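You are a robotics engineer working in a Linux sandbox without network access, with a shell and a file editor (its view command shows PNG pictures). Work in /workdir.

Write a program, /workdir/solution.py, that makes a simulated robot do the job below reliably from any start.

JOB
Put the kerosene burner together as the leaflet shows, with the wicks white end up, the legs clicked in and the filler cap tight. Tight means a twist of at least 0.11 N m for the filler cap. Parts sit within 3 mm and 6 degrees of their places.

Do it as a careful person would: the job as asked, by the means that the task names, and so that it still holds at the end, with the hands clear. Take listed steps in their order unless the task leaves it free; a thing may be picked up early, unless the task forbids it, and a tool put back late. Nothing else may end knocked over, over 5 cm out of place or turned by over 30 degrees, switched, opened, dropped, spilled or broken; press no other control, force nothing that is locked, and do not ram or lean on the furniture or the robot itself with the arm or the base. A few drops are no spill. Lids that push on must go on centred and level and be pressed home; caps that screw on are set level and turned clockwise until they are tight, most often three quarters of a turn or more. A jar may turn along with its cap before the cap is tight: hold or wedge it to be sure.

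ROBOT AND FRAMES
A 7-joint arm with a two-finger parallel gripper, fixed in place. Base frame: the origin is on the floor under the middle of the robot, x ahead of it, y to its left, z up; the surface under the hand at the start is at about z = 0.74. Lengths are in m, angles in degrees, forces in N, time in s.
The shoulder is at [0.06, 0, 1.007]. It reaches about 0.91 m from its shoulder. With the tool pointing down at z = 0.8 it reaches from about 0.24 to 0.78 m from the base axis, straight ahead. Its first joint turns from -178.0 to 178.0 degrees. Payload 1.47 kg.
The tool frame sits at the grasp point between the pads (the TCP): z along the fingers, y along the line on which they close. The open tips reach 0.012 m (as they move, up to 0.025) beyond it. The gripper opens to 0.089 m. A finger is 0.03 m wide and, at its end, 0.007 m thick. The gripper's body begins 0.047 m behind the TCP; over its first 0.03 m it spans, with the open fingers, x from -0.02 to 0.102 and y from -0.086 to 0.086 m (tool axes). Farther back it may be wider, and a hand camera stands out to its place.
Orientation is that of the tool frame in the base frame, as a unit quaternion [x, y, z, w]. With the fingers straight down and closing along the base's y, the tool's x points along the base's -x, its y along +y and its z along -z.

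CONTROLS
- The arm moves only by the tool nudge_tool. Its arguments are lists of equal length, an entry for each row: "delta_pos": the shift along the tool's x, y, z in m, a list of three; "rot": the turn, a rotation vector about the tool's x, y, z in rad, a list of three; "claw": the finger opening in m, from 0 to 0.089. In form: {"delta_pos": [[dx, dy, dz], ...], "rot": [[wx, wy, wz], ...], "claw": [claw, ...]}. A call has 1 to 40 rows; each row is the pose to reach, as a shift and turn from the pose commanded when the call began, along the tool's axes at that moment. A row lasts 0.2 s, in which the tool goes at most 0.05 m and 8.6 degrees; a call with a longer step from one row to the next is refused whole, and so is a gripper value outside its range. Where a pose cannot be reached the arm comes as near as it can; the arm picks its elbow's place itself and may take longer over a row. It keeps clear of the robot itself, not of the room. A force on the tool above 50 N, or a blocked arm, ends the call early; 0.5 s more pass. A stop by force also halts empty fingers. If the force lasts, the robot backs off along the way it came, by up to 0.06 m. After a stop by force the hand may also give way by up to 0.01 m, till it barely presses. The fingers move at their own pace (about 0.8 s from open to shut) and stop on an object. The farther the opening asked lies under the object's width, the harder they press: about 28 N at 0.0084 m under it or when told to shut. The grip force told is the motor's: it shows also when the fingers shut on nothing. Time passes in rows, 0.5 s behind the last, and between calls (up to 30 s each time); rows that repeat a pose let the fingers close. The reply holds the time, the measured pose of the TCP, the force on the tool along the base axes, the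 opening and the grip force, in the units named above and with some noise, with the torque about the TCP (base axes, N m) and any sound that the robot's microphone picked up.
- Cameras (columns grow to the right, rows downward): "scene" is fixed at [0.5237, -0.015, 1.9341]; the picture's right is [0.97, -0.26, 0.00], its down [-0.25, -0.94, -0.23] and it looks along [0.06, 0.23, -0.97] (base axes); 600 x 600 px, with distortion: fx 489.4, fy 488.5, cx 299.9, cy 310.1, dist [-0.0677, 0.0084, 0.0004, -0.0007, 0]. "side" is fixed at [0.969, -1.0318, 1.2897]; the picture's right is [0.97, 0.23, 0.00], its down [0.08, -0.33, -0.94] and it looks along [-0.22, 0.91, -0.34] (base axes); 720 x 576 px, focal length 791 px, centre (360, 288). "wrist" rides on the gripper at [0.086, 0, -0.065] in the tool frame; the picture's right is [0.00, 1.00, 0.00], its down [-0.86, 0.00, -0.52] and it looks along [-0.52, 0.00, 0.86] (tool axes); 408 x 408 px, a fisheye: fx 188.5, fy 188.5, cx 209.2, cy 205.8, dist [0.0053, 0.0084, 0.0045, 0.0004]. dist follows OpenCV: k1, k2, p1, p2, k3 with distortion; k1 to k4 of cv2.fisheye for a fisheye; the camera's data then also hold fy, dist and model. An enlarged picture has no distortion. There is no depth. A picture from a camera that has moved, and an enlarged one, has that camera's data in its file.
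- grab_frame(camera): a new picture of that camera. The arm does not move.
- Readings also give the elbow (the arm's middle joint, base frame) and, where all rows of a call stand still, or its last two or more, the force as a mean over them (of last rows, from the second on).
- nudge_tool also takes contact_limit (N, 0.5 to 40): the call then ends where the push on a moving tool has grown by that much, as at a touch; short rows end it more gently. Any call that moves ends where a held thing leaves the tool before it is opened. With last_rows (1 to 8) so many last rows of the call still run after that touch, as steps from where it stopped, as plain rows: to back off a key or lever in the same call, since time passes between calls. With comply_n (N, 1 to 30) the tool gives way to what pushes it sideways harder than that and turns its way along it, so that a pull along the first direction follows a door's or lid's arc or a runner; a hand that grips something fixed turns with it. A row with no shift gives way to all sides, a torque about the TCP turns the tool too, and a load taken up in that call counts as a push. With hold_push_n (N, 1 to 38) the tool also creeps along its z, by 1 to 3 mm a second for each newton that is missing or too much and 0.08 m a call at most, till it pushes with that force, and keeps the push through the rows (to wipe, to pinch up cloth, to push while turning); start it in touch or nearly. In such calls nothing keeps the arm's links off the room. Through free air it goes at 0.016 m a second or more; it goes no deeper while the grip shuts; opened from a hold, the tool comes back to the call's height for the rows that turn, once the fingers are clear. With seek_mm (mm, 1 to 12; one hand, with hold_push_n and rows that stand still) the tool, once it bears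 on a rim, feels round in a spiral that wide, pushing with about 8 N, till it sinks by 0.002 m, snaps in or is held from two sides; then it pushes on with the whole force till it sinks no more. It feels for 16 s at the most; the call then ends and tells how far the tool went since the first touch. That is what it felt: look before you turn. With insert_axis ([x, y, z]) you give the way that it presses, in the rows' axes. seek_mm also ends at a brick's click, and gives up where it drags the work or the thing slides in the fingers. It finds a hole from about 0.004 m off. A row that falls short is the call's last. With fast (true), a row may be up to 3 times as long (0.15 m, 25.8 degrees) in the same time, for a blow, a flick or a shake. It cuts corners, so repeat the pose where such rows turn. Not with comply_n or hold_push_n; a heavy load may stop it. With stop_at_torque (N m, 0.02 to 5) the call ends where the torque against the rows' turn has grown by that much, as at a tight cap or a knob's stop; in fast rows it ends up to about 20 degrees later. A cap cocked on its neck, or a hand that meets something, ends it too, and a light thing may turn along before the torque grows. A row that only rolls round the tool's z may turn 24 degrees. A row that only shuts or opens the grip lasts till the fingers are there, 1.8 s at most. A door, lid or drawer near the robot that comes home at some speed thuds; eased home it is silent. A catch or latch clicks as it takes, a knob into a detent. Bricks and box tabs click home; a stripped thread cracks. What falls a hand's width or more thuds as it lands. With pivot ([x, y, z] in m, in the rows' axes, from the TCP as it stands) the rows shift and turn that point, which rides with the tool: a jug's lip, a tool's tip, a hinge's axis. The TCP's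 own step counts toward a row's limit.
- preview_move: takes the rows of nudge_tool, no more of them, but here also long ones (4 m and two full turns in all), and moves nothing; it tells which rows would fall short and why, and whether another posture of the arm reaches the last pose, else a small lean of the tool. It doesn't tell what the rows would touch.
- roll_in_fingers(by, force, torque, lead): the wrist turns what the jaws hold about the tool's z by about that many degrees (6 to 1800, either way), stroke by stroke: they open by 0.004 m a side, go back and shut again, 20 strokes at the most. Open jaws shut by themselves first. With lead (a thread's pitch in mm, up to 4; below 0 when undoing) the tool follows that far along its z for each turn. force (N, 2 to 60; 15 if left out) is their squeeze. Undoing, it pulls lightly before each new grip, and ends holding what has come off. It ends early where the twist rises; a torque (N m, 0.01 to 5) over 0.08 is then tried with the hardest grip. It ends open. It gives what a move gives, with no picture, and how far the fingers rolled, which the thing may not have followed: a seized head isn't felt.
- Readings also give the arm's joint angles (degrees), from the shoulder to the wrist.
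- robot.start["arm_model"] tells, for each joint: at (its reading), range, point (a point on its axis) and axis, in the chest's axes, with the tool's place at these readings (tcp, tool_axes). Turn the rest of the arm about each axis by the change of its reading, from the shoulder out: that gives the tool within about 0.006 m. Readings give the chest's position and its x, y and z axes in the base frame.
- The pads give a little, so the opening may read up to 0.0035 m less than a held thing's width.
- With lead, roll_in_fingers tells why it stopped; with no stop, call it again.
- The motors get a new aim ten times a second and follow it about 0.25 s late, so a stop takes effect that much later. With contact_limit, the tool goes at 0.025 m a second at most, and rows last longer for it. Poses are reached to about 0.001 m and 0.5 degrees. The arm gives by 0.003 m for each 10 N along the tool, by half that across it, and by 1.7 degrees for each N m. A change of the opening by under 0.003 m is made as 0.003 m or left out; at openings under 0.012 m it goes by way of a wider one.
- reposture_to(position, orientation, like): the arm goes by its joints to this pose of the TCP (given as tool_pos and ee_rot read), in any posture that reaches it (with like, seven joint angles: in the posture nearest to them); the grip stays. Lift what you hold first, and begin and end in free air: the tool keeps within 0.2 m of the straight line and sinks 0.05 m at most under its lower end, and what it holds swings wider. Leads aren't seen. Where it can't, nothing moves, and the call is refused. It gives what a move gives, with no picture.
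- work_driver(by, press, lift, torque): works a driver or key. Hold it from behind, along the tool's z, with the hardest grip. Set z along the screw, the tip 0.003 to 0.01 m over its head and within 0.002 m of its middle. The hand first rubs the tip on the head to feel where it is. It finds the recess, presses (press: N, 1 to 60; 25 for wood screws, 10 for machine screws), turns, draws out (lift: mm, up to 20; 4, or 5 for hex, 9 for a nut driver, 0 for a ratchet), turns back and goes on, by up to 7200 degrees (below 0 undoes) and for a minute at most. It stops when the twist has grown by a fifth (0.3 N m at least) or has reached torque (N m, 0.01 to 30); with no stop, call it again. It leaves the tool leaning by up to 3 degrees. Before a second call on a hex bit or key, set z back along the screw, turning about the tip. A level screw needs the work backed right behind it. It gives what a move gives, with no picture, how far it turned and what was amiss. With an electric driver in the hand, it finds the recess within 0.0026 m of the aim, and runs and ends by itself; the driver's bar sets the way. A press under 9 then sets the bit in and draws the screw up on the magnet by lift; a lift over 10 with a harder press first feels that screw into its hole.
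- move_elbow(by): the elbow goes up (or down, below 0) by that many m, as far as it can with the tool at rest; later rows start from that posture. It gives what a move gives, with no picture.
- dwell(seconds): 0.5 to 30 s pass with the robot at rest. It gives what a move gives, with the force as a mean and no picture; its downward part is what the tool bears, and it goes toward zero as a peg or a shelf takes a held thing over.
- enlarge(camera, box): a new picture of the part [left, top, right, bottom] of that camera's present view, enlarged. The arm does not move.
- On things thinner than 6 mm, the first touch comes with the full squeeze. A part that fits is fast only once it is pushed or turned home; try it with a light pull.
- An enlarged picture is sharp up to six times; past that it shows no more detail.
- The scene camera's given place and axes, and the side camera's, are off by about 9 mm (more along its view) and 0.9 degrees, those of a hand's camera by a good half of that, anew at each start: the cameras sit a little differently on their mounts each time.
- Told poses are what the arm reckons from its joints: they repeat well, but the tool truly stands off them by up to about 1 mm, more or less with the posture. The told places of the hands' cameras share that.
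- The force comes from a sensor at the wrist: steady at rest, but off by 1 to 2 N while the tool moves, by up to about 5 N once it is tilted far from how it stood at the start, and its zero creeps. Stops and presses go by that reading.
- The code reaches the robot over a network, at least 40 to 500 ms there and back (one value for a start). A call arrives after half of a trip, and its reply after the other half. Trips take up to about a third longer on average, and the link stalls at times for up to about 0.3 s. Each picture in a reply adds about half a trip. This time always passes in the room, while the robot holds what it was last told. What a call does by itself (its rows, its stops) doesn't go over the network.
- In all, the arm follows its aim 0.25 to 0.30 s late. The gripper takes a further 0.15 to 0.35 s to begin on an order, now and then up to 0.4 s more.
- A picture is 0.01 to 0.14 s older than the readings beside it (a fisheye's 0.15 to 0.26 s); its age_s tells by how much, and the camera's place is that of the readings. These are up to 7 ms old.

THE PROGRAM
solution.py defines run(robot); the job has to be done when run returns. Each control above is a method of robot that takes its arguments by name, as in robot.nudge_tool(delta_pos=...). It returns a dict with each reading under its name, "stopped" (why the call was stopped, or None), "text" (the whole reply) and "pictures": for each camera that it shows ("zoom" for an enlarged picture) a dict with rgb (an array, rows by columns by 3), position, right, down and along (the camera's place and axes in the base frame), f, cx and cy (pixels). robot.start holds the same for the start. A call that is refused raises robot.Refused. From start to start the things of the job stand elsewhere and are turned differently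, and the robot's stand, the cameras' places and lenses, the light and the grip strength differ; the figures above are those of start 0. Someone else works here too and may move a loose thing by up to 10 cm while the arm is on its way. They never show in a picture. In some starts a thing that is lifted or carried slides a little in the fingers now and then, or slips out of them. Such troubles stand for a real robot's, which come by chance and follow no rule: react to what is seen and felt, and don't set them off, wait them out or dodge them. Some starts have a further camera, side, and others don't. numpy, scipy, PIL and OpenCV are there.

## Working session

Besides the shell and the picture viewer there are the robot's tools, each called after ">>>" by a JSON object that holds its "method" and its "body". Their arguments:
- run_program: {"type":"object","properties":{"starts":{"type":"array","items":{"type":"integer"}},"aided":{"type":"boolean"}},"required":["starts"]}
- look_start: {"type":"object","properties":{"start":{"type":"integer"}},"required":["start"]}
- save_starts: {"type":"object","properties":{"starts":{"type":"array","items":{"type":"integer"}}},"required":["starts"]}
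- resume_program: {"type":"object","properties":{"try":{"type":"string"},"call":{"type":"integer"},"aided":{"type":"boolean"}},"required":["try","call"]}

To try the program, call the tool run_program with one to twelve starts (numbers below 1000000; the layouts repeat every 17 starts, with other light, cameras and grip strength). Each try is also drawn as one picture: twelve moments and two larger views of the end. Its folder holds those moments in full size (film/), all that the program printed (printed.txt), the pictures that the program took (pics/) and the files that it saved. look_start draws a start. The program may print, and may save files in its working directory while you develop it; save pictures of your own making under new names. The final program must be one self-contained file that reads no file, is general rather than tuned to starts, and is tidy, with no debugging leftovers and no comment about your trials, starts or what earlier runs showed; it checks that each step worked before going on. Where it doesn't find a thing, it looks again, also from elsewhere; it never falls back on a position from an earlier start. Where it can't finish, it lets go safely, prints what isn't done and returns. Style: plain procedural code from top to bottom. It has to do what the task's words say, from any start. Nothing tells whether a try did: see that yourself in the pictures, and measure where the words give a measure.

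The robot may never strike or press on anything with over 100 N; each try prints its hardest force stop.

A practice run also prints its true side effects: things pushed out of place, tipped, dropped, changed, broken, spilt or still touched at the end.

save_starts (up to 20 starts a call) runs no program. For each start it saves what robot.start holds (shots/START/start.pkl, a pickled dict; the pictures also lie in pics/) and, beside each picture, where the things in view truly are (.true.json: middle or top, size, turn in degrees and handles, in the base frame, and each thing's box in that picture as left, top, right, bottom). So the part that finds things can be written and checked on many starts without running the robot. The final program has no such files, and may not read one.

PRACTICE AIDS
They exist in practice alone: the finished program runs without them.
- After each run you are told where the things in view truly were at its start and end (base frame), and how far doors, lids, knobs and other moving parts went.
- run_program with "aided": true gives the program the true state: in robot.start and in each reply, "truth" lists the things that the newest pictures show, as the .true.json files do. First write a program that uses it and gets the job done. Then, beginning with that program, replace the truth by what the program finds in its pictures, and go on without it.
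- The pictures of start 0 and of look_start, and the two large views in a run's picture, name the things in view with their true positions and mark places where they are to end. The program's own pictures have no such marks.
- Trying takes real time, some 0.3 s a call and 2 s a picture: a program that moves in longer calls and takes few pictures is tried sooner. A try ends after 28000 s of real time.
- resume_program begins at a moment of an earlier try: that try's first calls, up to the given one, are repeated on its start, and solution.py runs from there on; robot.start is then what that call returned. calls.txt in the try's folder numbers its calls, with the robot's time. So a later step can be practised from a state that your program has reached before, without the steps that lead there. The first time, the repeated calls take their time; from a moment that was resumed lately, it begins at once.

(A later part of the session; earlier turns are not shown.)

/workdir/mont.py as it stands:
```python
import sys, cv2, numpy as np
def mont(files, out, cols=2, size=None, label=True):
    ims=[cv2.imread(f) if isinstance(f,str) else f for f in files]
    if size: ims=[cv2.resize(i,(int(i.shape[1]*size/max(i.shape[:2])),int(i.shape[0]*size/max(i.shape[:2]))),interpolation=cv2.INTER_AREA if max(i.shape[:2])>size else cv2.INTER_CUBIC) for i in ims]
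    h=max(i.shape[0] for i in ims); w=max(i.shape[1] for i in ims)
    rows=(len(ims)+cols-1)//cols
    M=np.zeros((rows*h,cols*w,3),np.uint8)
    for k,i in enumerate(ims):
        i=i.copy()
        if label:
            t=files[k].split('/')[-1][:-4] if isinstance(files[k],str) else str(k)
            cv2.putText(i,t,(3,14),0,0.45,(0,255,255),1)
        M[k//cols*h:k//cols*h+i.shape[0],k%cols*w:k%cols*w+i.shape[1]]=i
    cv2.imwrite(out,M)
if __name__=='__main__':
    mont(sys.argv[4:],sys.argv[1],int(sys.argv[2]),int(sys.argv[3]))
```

View /workdir/v/a.png

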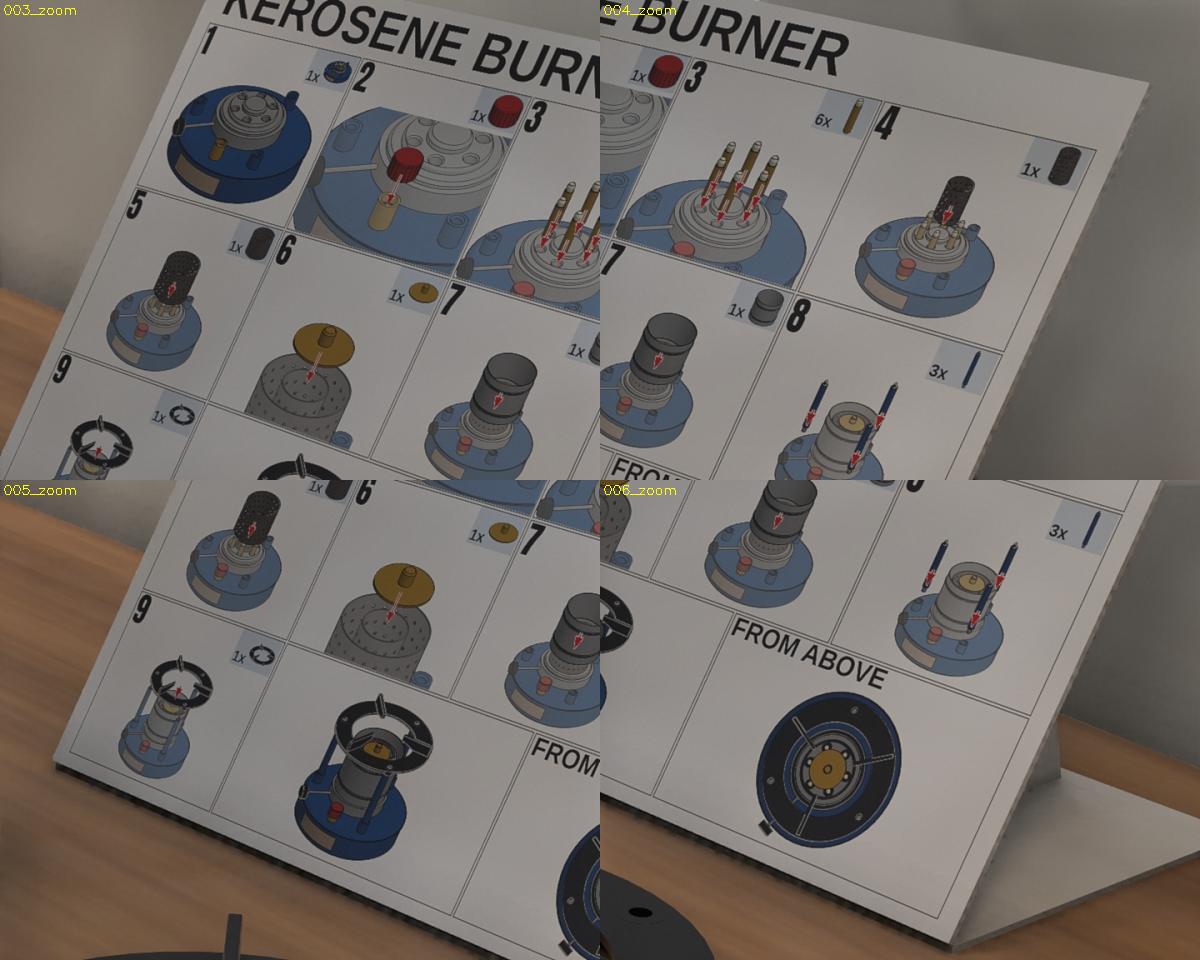

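View /workdir/v/b.png

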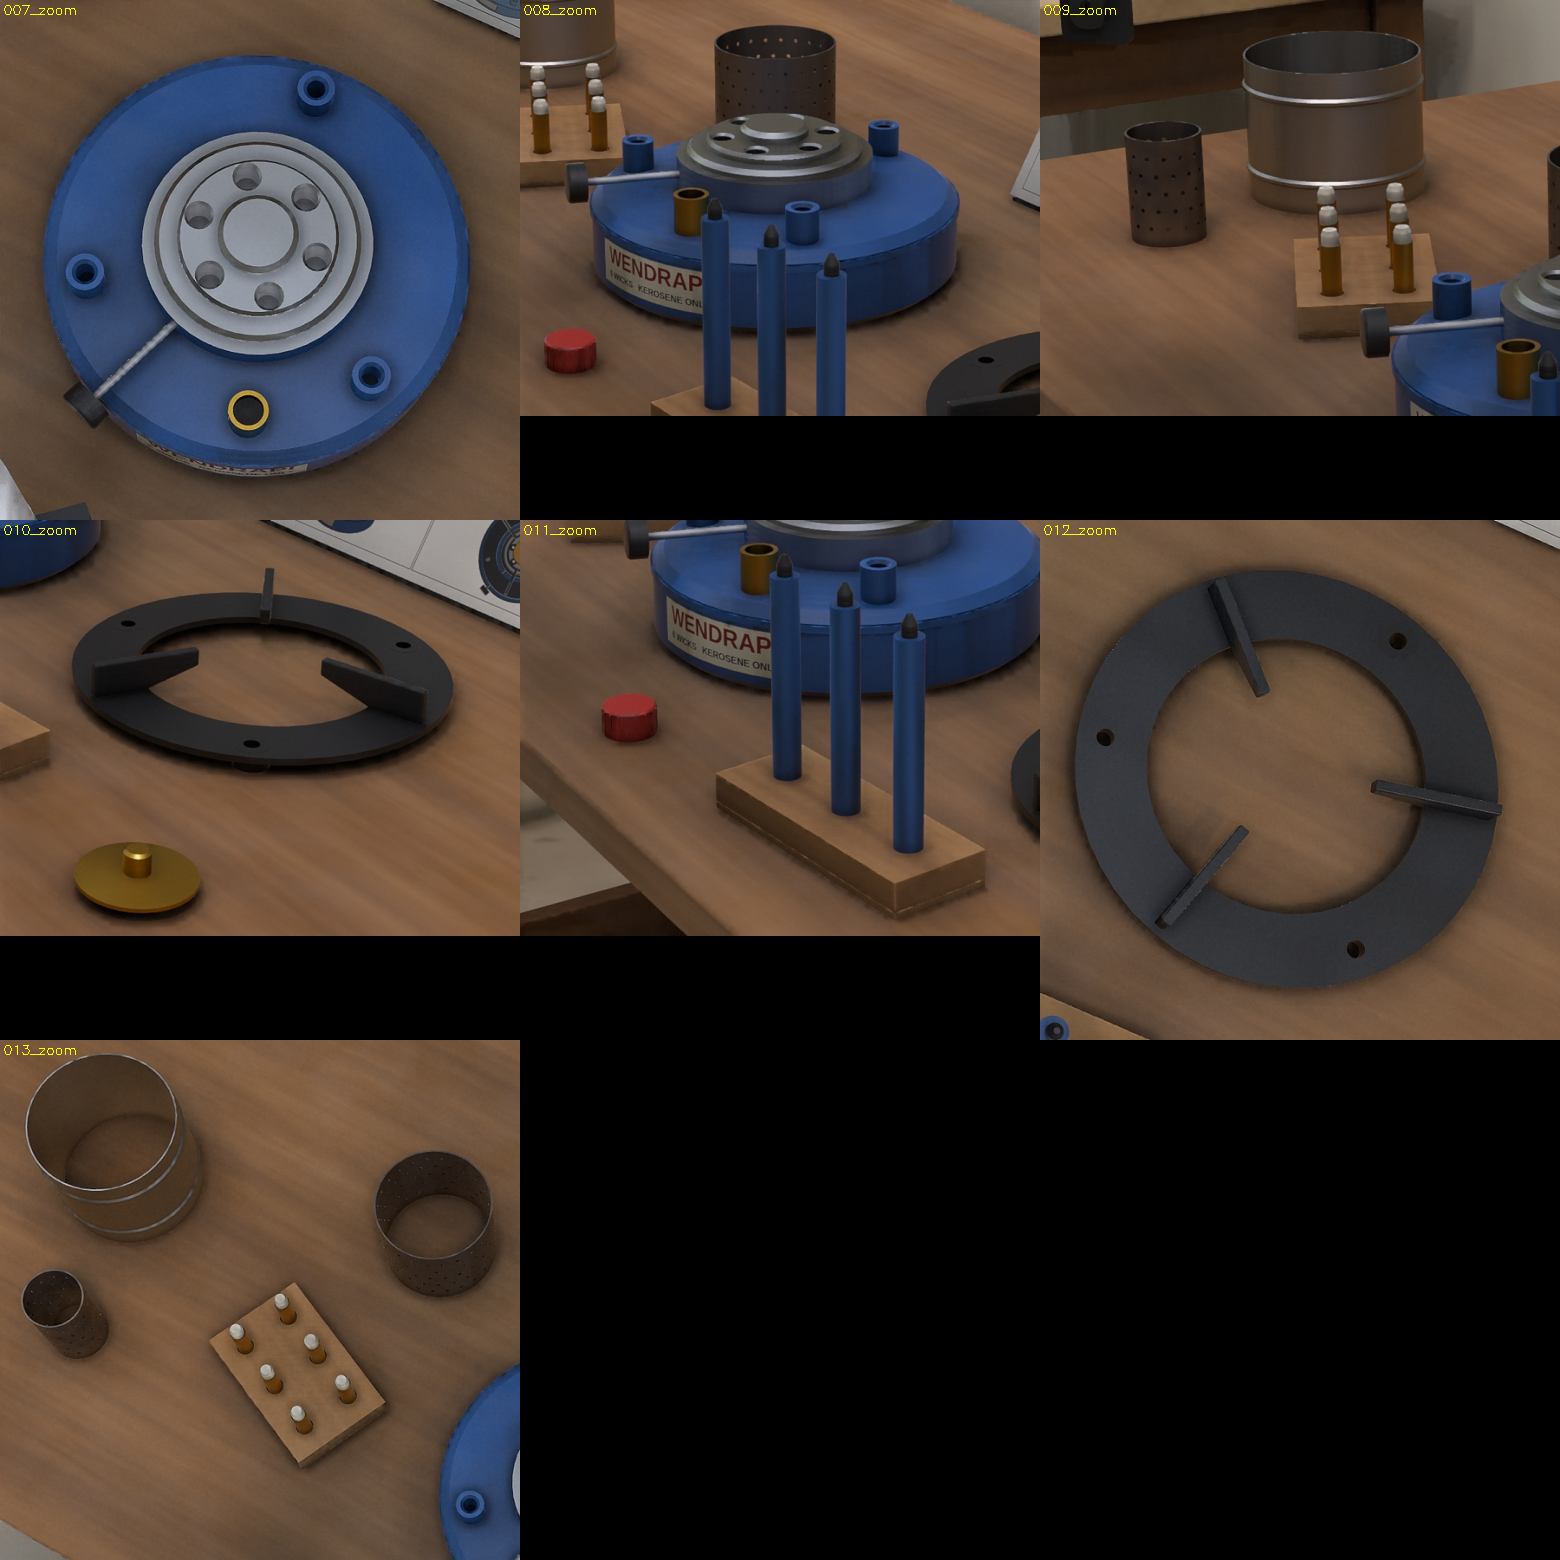

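```bash
cd /workdir; python3 mont.py v/a.png 3 600 $(for i in 1 2 3 4 5 6 7 8 9; do echo shots/$i/pics/000_scene.png; done); python3 mont.py v/b.png 3 600 $(for i in 10 11 12 13 14 15 16; do echo shots/$i/pics/000_scene.png; done)
python3 - <<'E'
import json,pickle,numpy as np
for i in range(17):
    s=pickle.load(open(f'shots/{i}/start.pkl','rb'))
    T={}
    for c in ['scene']:
        for t in json.load(open(f'shots/{i}/pics/000_{c}.true.json'))['things']:
            T.setdefault(t['name'],[]).append(t)
    print(i,s['tool_pos'],s['ee_rot'],s['joint angles'],s['chest position'],list(s['pictures']), s['pictures']['scene']['position'],s['pictures']['scene']['f'],s['pictures']['scene']['rgb'].shape)
    print('   ',' | '.join(f"{k.split()[-1] if 'flame t' not in k and 'wick' not in k else k.split()[0]}x{len(v)} {np.mean([t['centre'][:2] for t in v],0).round(2)} r{np.hypot(*(np.mean([t['centre'][:2] for t in v],0)-[.06,0])):.2f} {v[0]['size']} z{v[0]['foot_top_z'][0]} {max(t['tilt'] for t in v)}" for k,v in T.items()))
E
```

```text
0 [0.4559, 0.0943, 1.0099] [0.0, 1.0, 0.0, 0.0] [91.4, -37.1, -62.3, 121.9, -32.9, 79.4, -138.4] [0.0, -0.0, 1.007] ['scene', 'wrist', 'side'] [ 0.5237 -0.015   1.9341] 489.4 (600, 600, 3)
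    tankx1 [0.63 0.27] r0.63 [0.24, 0.248, 0.097] z0.74 0 | wickx6 [0.43 0.44] r0.58 [0.012, 0.012, 0.055] z0.744 0 | innerx1 [0.27 0.53] r0.57 [0.052, 0.052, 0.07] z0.74 0 | outerx1 [0.57 0.53] r0.73 [0.097, 0.097, 0.076] z0.74 0 | jacketx1 [0.34 0.66] r0.71 [0.122, 0.122, 0.096] z0.74 0 | spreaderx1 [ 0.85 -0.16] r0.80 [0.062, 0.062, 0.024] z0.74 0 | ringx1 [0.88 0.08] r0.83 [0.222, 0.224, 0.032] z0.74 0 | legx3 [ 0.7  -0.01] r0.65 [0.015, 0.015, 0.135] z0.746 0 | capx1 [0.56 0.09] r0.50 [0.032, 0.03, 0.016] z0.74 0
1 [0.1354, 0.3397, 1.0202] [0.0, 1.0, 0.0, 0.0] [77.8, -25.4, -0.2, 132.6, -0.1, 72.8, -102.4] [0.0, -0.0, 1.007] ['scene', 'wrist', 'side'] [0.3325 0.0954 1.9405] 426.7 (600, 600, 3)
    tankx1 [0.46 0.33] r0.52 [0.24, 0.248, 0.097] z0.74 0 | wickx6 [0.2  0.45] r0.47 [0.012, 0.012, 0.055] z0.744 0 | innerx1 [0.26 0.56] r0.60 [0.052, 0.052, 0.07] z0.74 0 | outerx1 [0.39 0.57] r0.66 [0.097, 0.097, 0.076] z0.74 0 | jacketx1 [0.19 0.71] r0.72 [0.122, 0.122, 0.096] z0.74 0 | spreaderx1 [ 0.71 -0.1 ] r0.66 [0.062, 0.062, 0.024] z0.74 0 | ringx1 [0.78 0.11] r0.73 [0.222, 0.224, 0.032] z0.74 0 | legx3 [0.59 0.04] r0.53 [0.015, 0.015, 0.135] z0.746 0 | capx1 [0.72 0.31] r0.73 [0.032, 0.03, 0.016] z0.74 0
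2 [0.3689, 0.1313, 1.1032] [0.0, 1.0, 0.001, 0.0] [70.2, -34.5, -32.8, 119.5, -17.8, 90.4, -137.9] [0.0003, 0.0001, 1.0069] ['scene', 'wrist', 'side'] [ 0.5117 -0.3485  2.228 ] 615.2 (600, 600, 3)
    tankx1 [0.66 0.15] r0.62 [0.24, 0.248, 0.097] z0.74 0 | wickx6 [0.34 0.19] r0.34 [0.012, 0.012, 0.055] z0.744 0 | innerx1 [0.43 0.25] r0.45 [0.052, 0.052, 0.07] z0.74 0 | outerx1 [0.57 0.39] r0.64 [0.097, 0.097, 0.076] z0.74 0 | jacketx1 [0.3  0.45] r0.51 [0.122, 0.122, 0.096] z0.74 0 | spreaderx1 [ 0.82 -0.29] r0.82 [0.062, 0.062, 0.024] z0.74 0 | ringx1 [ 0.88 -0.08] r0.82 [0.222, 0.224, 0.032] z0.74 0 | legx3 [ 0.67 -0.12] r0.62 [0.015, 0.015, 0.135] z0.746 0 | capx1 [0.54 0.  ] r0.48 [0.032, 0.03, 0.016] z0.74 0
3 [0.4045, 0.0126, 1.0985] [0.0, 1.0, 0.0, 0.001] [77.3, -47.9, -46.3, 117.3, -32.9, 98.4, -143.2] [0.0, 0.0002, 1.0071] ['scene', 'wrist', 'side'] [0.3494 0.0687 1.9028] 535.5 (600, 600, 3)
    tankx1 [0.62 0.26] r0.62 [0.24, 0.248, 0.097] z0.74 0 | wickx6 [0.37 0.34] r0.46 [0.012, 0.012, 0.055] z0.744 0 | innerx1 [0.32 0.55] r0.61 [0.052, 0.052, 0.07] z0.74 0 | outerx1 [0.47 0.44] r0.60 [0.097, 0.097, 0.076] z0.74 0 | jacketx1 [0.51 0.6 ] r0.75 [0.122, 0.122, 0.096] z0.74 0 | spreaderx1 [ 0.86 -0.17] r0.82 [0.062, 0.062, 0.024] z0.74 0 | ringx1 [0.88 0.09] r0.82 [0.222, 0.224, 0.032] z0.74 0 | legx3 [ 0.7 -0. ] r0.64 [0.015, 0.015, 0.135] z0.746 0 | capx1 [0.49 0.12] r0.45 [0.032, 0.03, 0.016] z0.74 0
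4 [0.3972, 0.2375, 1.1026] [0.0, 1.0, 0.0, 0.0] [46.1, -12.7, -9.5, 107.8, -2.1, 84.6, -143.0] [0.0, -0.0001, 1.0071] ['scene', 'wrist', 'side'] [0.1569 0.1058 2.1984] 642.6 (600, 600, 3)
    tankx1 [0.39 0.38] r0.50 [0.24, 0.248, 0.097] z0.74 0 | wickx6 [0.16 0.5 ] r0.51 [0.012, 0.012, 0.055] z0.744 0 | innerx1 [0.02 0.59] r0.59 [0.052, 0.052, 0.07] z0.74 0 | outerx1 [0.43 0.68] r0.78 [0.097, 0.097, 0.076] z0.74 0 | jacketx1 [0.13 0.69] r0.69 [0.122, 0.122, 0.096] z0.74 0 | spreaderx1 [0.56 0.02] r0.50 [0.062, 0.062, 0.024] z0.74 0 | ringx1 [0.66 0.2 ] r0.64 [0.222, 0.224, 0.032] z0.74 0 | legx3 [0.46 0.11] r0.41 [0.015, 0.015, 0.135] z0.746 0 | capx1 [0.74 0.06] r0.69 [0.032, 0.03, 0.016] z0.74 0
5 [0.2078, 0.3855, 1.1005] [0.001, 1.0, -0.001, -0.001] [68.1, -12.3, 0.8, 108.0, 0.3, 84.4, -111.1] [-0.0001, -0.0, 1.0069] ['scene', 'wrist', 'side'] [ 0.6119 -0.2111  1.8756] 495.0 (600, 600, 3)
    tankx1 [0.58 0.25] r0.58 [0.24, 0.248, 0.097] z0.74 0 | wickx6 [0.31 0.31] r0.39 [0.012, 0.012, 0.055] z0.744 0 | innerx1 [0.29 0.46] r0.51 [0.052, 0.052, 0.07] z0.74 0 | outerx1 [0.52 0.49] r0.67 [0.097, 0.097, 0.076] z0.74 0 | jacketx1 [0.42 0.66] r0.75 [0.122, 0.122, 0.096] z0.74 0 | spreaderx1 [ 0.77 -0.17] r0.73 [0.062, 0.062, 0.024] z0.74 0 | ringx1 [0.82 0.1 ] r0.77 [0.222, 0.224, 0.032] z0.74 0 | legx3 [ 0.64 -0.  ] r0.58 [0.015, 0.015, 0.135] z0.746 0 | capx1 [ 0.72 -0.08] r0.67 [0.032, 0.03, 0.016] z0.74 0
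6 [0.2974, -0.4242, 1.0635] [0.0, 1.0, 0.0, 0.0] [-59.7, 1.3, -1.0, 99.5, 0.0, 79.1, 119.2] [0.0002, -0.0, 1.007] ['scene', 'wrist', 'side'] [ 0.3814 -0.437   1.9044] 473.8 (600, 600, 3)
    tankx1 [ 0.64 -0.17] r0.61 [0.24, 0.248, 0.097] z0.74 0 | wickx6 [0.47 0.05] r0.41 [0.012, 0.012, 0.055] z0.744 0 | innerx1 [0.5  0.26] r0.51 [0.052, 0.052, 0.07] z0.74 0 | outerx1 [0.75 0.06] r0.69 [0.097, 0.097, 0.076] z0.74 0 | jacketx1 [0.63 0.22] r0.61 [0.122, 0.122, 0.096] z0.74 0 | spreaderx1 [ 0.48 -0.65] r0.78 [0.062, 0.062, 0.024] z0.74 0 | ringx1 [ 0.68 -0.49] r0.79 [0.222, 0.224, 0.032] z0.74 0 | legx3 [ 0.49 -0.4 ] r0.59 [0.015, 0.015, 0.135] z0.746 0 | capx1 [ 0.45 -0.54] r0.66 [0.032, 0.03, 0.016] z0.74 0
7 [0.1691, 0.4534, 1.0108] [0.0, 1.0, 0.0, 0.0] [76.2, -2.0, 0.3, 112.0, 0.0, 70.1, -103.6] [0.0001, -0.0001, 1.007] ['scene', 'wrist', 'side'] [0.3122 0.1767 1.9076] 430.5 (600, 600, 3)
    tankx1 [0.42 0.4 ] r0.54 [0.24, 0.248, 0.097] z0.74 0 | wickx6 [0.24 0.55] r0.58 [0.012, 0.012, 0.055] z0.744 0 | innerx1 [0.03 0.52] r0.52 [0.052, 0.052, 0.07] z0.74 0 | outerx1 [0.34 0.64] r0.70 [0.097, 0.097, 0.076] z0.74 0 | jacketx1 [0.09 0.67] r0.67 [0.122, 0.122, 0.096] z0.74 0 | spreaderx1 [0.64 0.04] r0.59 [0.062, 0.062, 0.024] z0.74 0 | ringx1 [0.71 0.24] r0.69 [0.222, 0.224, 0.032] z0.74 0 | legx3 [0.52 0.16] r0.48 [0.015, 0.015, 0.135] z0.746 0 | capx1 [ 0.56 -0.01] r0.50 [0.032, 0.03, 0.016] z0.74 0
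8 [0.2461, 0.308, 1.058] [0.0, 1.0, 0.0, 0.0] [59.1, -23.2, -0.2, 124.7, -0.1, 78.5, -121.0] [-0.0002, -0.0, 1.0071] ['scene', 'wrist', 'side'] [ 0.425  -0.1774  1.9144] 562.1 (600, 600, 3)
    tankx1 [0.53 0.18] r0.50 [0.24, 0.248, 0.097] z0.74 0 | wickx6 [0.35 0.31] r0.42 [0.012, 0.012, 0.055] z0.744 0 | innerx1 [0.27 0.44] r0.49 [0.052, 0.052, 0.07] z0.74 0 | outerx1 [0.59 0.45] r0.69 [0.097, 0.097, 0.076] z0.74 0 | jacketx1 [0.35 0.62] r0.68 [0.122, 0.122, 0.096] z0.74 0 | spreaderx1 [ 0.78 -0.19] r0.75 [0.062, 0.062, 0.024] z0.74 0 | ringx1 [0.83 0.04] r0.77 [0.222, 0.224, 0.032] z0.74 0 | legx3 [ 0.62 -0.08] r0.57 [0.015, 0.015, 0.135] z0.746 0 | capx1 [0.43 0.04] r0.37 [0.032, 0.03, 0.016] z0.74 0
9 [0.3645, 0.2861, 1.0829] [0.0, 1.0, 0.001, 0.001] [40.6, -12.0, 2.3, 110.6, 0.5, 81.2, -137.2] [0.0, 0.0001, 1.007] ['scene', 'wrist', 'side'] [ 0.6998 -0.1161  2.3062] 675.0 (600, 600, 3)
    tankx1 [0.61 0.11] r0.56 [0.24, 0.248, 0.097] z0.74 0 | wickx6 [0.32 0.22] r0.34 [0.012, 0.012, 0.055] z0.744 0 | innerx1 [0.36 0.51] r0.60 [0.052, 0.052, 0.07] z0.74 0 | outerx1 [0.44 0.29] r0.48 [0.097, 0.097, 0.076] z0.74 0 | jacketx1 [0.52 0.44] r0.64 [0.122, 0.122, 0.096] z0.74 0 | spreaderx1 [ 0.85 -0.27] r0.83 [0.062, 0.062, 0.024] z0.74 0 | ringx1 [ 0.84 -0.02] r0.79 [0.222, 0.224, 0.032] z0.74 0 | legx3 [ 0.67 -0.16] r0.63 [0.015, 0.015, 0.135] z0.746 0 | capx1 [ 0.57 -0.09] r0.52 [0.032, 0.03, 0.016] z0.74 0
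10 [0.2401, -0.3106, 1.0739] [0.0, 1.0, 0.0, 0.0] [-58.5, -23.2, -1.1, 122.1, -0.4, 81.1, 120.5] [0.0001, 0.0001, 1.0069] ['scene', 'wrist', 'side'] [ 0.1036 -0.3171  1.8775] 518.1 (600, 600, 3)
    tankx1 [ 0.63 -0.3 ] r0.65 [0.24, 0.248, 0.097] z0.74 0 | wickx6 [0.51 0.09] r0.46 [0.012, 0.012, 0.055] z0.744 0 | innerx1 [0.46 0.21] r0.45 [0.052, 0.052, 0.07] z0.74 0 | outerx1 [ 0.69 -0.08] r0.63 [0.097, 0.097, 0.076] z0.74 0 | jacketx1 [0.69 0.2 ] r0.66 [0.122, 0.122, 0.096] z0.74 0 | spreaderx1 [ 0.42 -0.67] r0.76 [0.062, 0.062, 0.024] z0.74 0 | ringx1 [ 0.6  -0.63] r0.83 [0.222, 0.224, 0.032] z0.74 0 | legx3 [ 0.41 -0.48] r0.59 [0.015, 0.015, 0.135] z0.746 0 | capx1 [ 0.45 -0.15] r0.42 [0.032, 0.03, 0.016] z0.74 0
11 [0.5337, 0.0151, 1.0399] [0.0, 1.0, 0.0, 0.0] [-104.6, -52.9, 71.8, 102.1, 49.8, 96.7, 144.6] [-0.0001, 0.0001, 1.0068] ['scene', 'wrist', 'side'] [ 0.2704 -0.2005  2.2191] 738.7 (600, 600, 3)
    tankx1 [0.57 0.15] r0.53 [0.24, 0.248, 0.097] z0.74 0 | wickx6 [0.29 0.24] r0.33 [0.012, 0.012, 0.055] z0.744 0 | innerx1 [0.33 0.47] r0.54 [0.052, 0.052, 0.07] z0.74 0 | outerx1 [0.47 0.35] r0.54 [0.097, 0.097, 0.076] z0.74 0 | jacketx1 [0.51 0.55] r0.71 [0.122, 0.122, 0.096] z0.74 0 | spreaderx1 [ 0.75 -0.26] r0.74 [0.062, 0.062, 0.024] z0.74 0 | ringx1 [0.86 0.01] r0.80 [0.222, 0.224, 0.032] z0.74 0 | legx3 [ 0.64 -0.1 ] r0.59 [0.015, 0.015, 0.135] z0.746 0 | capx1 [ 0.52 -0.07] r0.47 [0.032, 0.03, 0.016] z0.74 0
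12 [0.3272, 0.1628, 1.095] [0.0, 1.0, 0.0, 0.0] [54.7, -33.5, -16.3, 124.8, -8.9, 87.7, -138.6] [-0.0, -0.0, 1.007] ['scene', 'wrist', 'side'] [ 0.5198 -0.1535  1.9268] 556.9 (600, 600, 3)
    tankx1 [0.65 0.13] r0.60 [0.24, 0.248, 0.097] z0.74 0 | wickx6 [0.36 0.25] r0.39 [0.012, 0.012, 0.055] z0.744 0 | innerx1 [0.36 0.4 ] r0.50 [0.052, 0.052, 0.07] z0.74 0 | outerx1 [0.53 0.33] r0.57 [0.097, 0.097, 0.076] z0.74 0 | jacketx1 [0.43 0.52] r0.64 [0.122, 0.122, 0.096] z0.74 0 | spreaderx1 [ 0.85 -0.28] r0.84 [0.062, 0.062, 0.024] z0.74 0 | ringx1 [ 0.88 -0.07] r0.82 [0.222, 0.224, 0.032] z0.74 0 | legx3 [ 0.7  -0.18] r0.67 [0.015, 0.015, 0.135] z0.746 0 | capx1 [ 0.57 -0.05] r0.51 [0.032, 0.03, 0.016] z0.74 0
13 [0.5165, 0.0758, 1.0376] [0.001, 1.0, 0.0, 0.0] [100.2, -26.2, -76.5, 107.6, -25.8, 80.0, -150.0] [0.0001, 0.0, 1.0071] ['scene', 'wrist', 'side'] [0.2744 0.0199 1.9327] 504.1 (600, 600, 3)
    tankx1 [0.63 0.26] r0.63 [0.24, 0.248, 0.097] z0.74 0 | wickx6 [0.36 0.34] r0.45 [0.012, 0.012, 0.055] z0.744 0 | innerx1 [0.35 0.55] r0.62 [0.052, 0.052, 0.07] z0.74 0 | outerx1 [0.48 0.46] r0.62 [0.097, 0.097, 0.076] z0.74 0 | jacketx1 [0.43 0.68] r0.77 [0.122, 0.122, 0.096] z0.74 0 | spreaderx1 [ 0.85 -0.19] r0.81 [0.062, 0.062, 0.024] z0.74 0 | ringx1 [0.89 0.05] r0.84 [0.222, 0.224, 0.032] z0.74 0 | legx3 [ 0.7  -0.02] r0.64 [0.015, 0.015, 0.135] z0.746 0 | capx1 [0.47 0.14] r0.44 [0.032, 0.03, 0.016] z0.74 0
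14 [0.4491, 0.112, 1.0269] [0.001, 1.0, 0.0, 0.0] [57.9, -18.1, -36.6, 121.6, -11.2, 73.4, -154.1] [0.0, -0.0, 1.0069] ['scene', 'wrist', 'side'] [0.5445 0.1494 1.9577] 534.0 (600, 600, 3)
    tankx1 [0.67 0.15] r0.63 [0.24, 0.248, 0.097] z0.74 0 | wickx6 [0.4  0.28] r0.44 [0.012, 0.012, 0.055] z0.744 0 | innerx1 [0.24 0.34] r0.38 [0.052, 0.052, 0.07] z0.74 0 | outerx1 [0.72 0.4 ] r0.77 [0.097, 0.097, 0.076] z0.74 0 | jacketx1 [0.49 0.56] r0.71 [0.122, 0.122, 0.096] z0.74 0 | spreaderx1 [ 0.88 -0.26] r0.86 [0.062, 0.062, 0.024] z0.74 0 | ringx1 [ 0.93 -0.03] r0.87 [0.222, 0.224, 0.032] z0.74 0 | legx3 [ 0.73 -0.12] r0.68 [0.015, 0.015, 0.135] z0.746 0 | capx1 [0.53 0.03] r0.47 [0.032, 0.03, 0.016] z0.74 0
15 [0.4829, -0.118, 1.0259] [0.003, 1.0, 0.002, 0.001] [-55.6, -9.7, 37.1, 115.5, 6.3, 72.4, 159.6] [-0.0001, 0.0001, 1.0069] ['scene', 'wrist', 'side'] [ 0.6559 -0.3346  1.8749] 492.2 (600, 600, 3)
    tankx1 [0.67 0.14] r0.62 [0.24, 0.248, 0.097] z0.74 0 | wickx6 [0.34 0.2 ] r0.34 [0.012, 0.012, 0.055] z0.744 0 | innerx1 [0.39 0.38] r0.50 [0.052, 0.052, 0.07] z0.74 0 | outerx1 [0.46 0.26] r0.48 [0.097, 0.097, 0.076] z0.74 0 | jacketx1 [0.58 0.49] r0.71 [0.122, 0.122, 0.096] z0.74 0 | spreaderx1 [ 0.82 -0.32] r0.83 [0.062, 0.062, 0.024] z0.74 0 | ringx1 [ 0.87 -0.05] r0.81 [0.222, 0.224, 0.032] z0.74 0 | legx3 [ 0.68 -0.16] r0.64 [0.015, 0.015, 0.135] z0.746 0 | capx1 [0.51 0.07] r0.45 [0.032, 0.03, 0.016] z0.74 0
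16 [0.4273, 0.1747, 1.0256] [0.0, 1.0, 0.0, 0.0] [86.5, -24.4, -51.8, 121.0, -19.5, 75.5, -137.5] [0.0001, -0.0, 1.0069] ['scene', 'wrist', 'side'] [0.753  0.0929 1.9588] 449.5 (600, 600, 3)
    tankx1 [0.62 0.1 ] r0.57 [0.24, 0.248, 0.097] z0.74 0 | wickx6 [0.39 0.2 ] r0.39 [0.012, 0.012, 0.055] z0.744 0 | innerx1 [0.22 0.33] r0.37 [0.052, 0.052, 0.07] z0.74 0 | outerx1 [0.47 0.32] r0.52 [0.097, 0.097, 0.076] z0.74 0 | jacketx1 [0.52 0.55] r0.72 [0.122, 0.122, 0.096] z0.74 0 | spreaderx1 [ 0.86 -0.27] r0.84 [0.062, 0.062, 0.024] z0.74 0 | ringx1 [ 0.91 -0.06] r0.85 [0.222, 0.224, 0.032] z0.74 0 | legx3 [ 0.69 -0.16] r0.65 [0.015, 0.015, 0.135] z0.746 0 | capx1 [ 0.56 -0.1 ] r0.51 [0.032, 0.03, 0.016] z0.74 0
```

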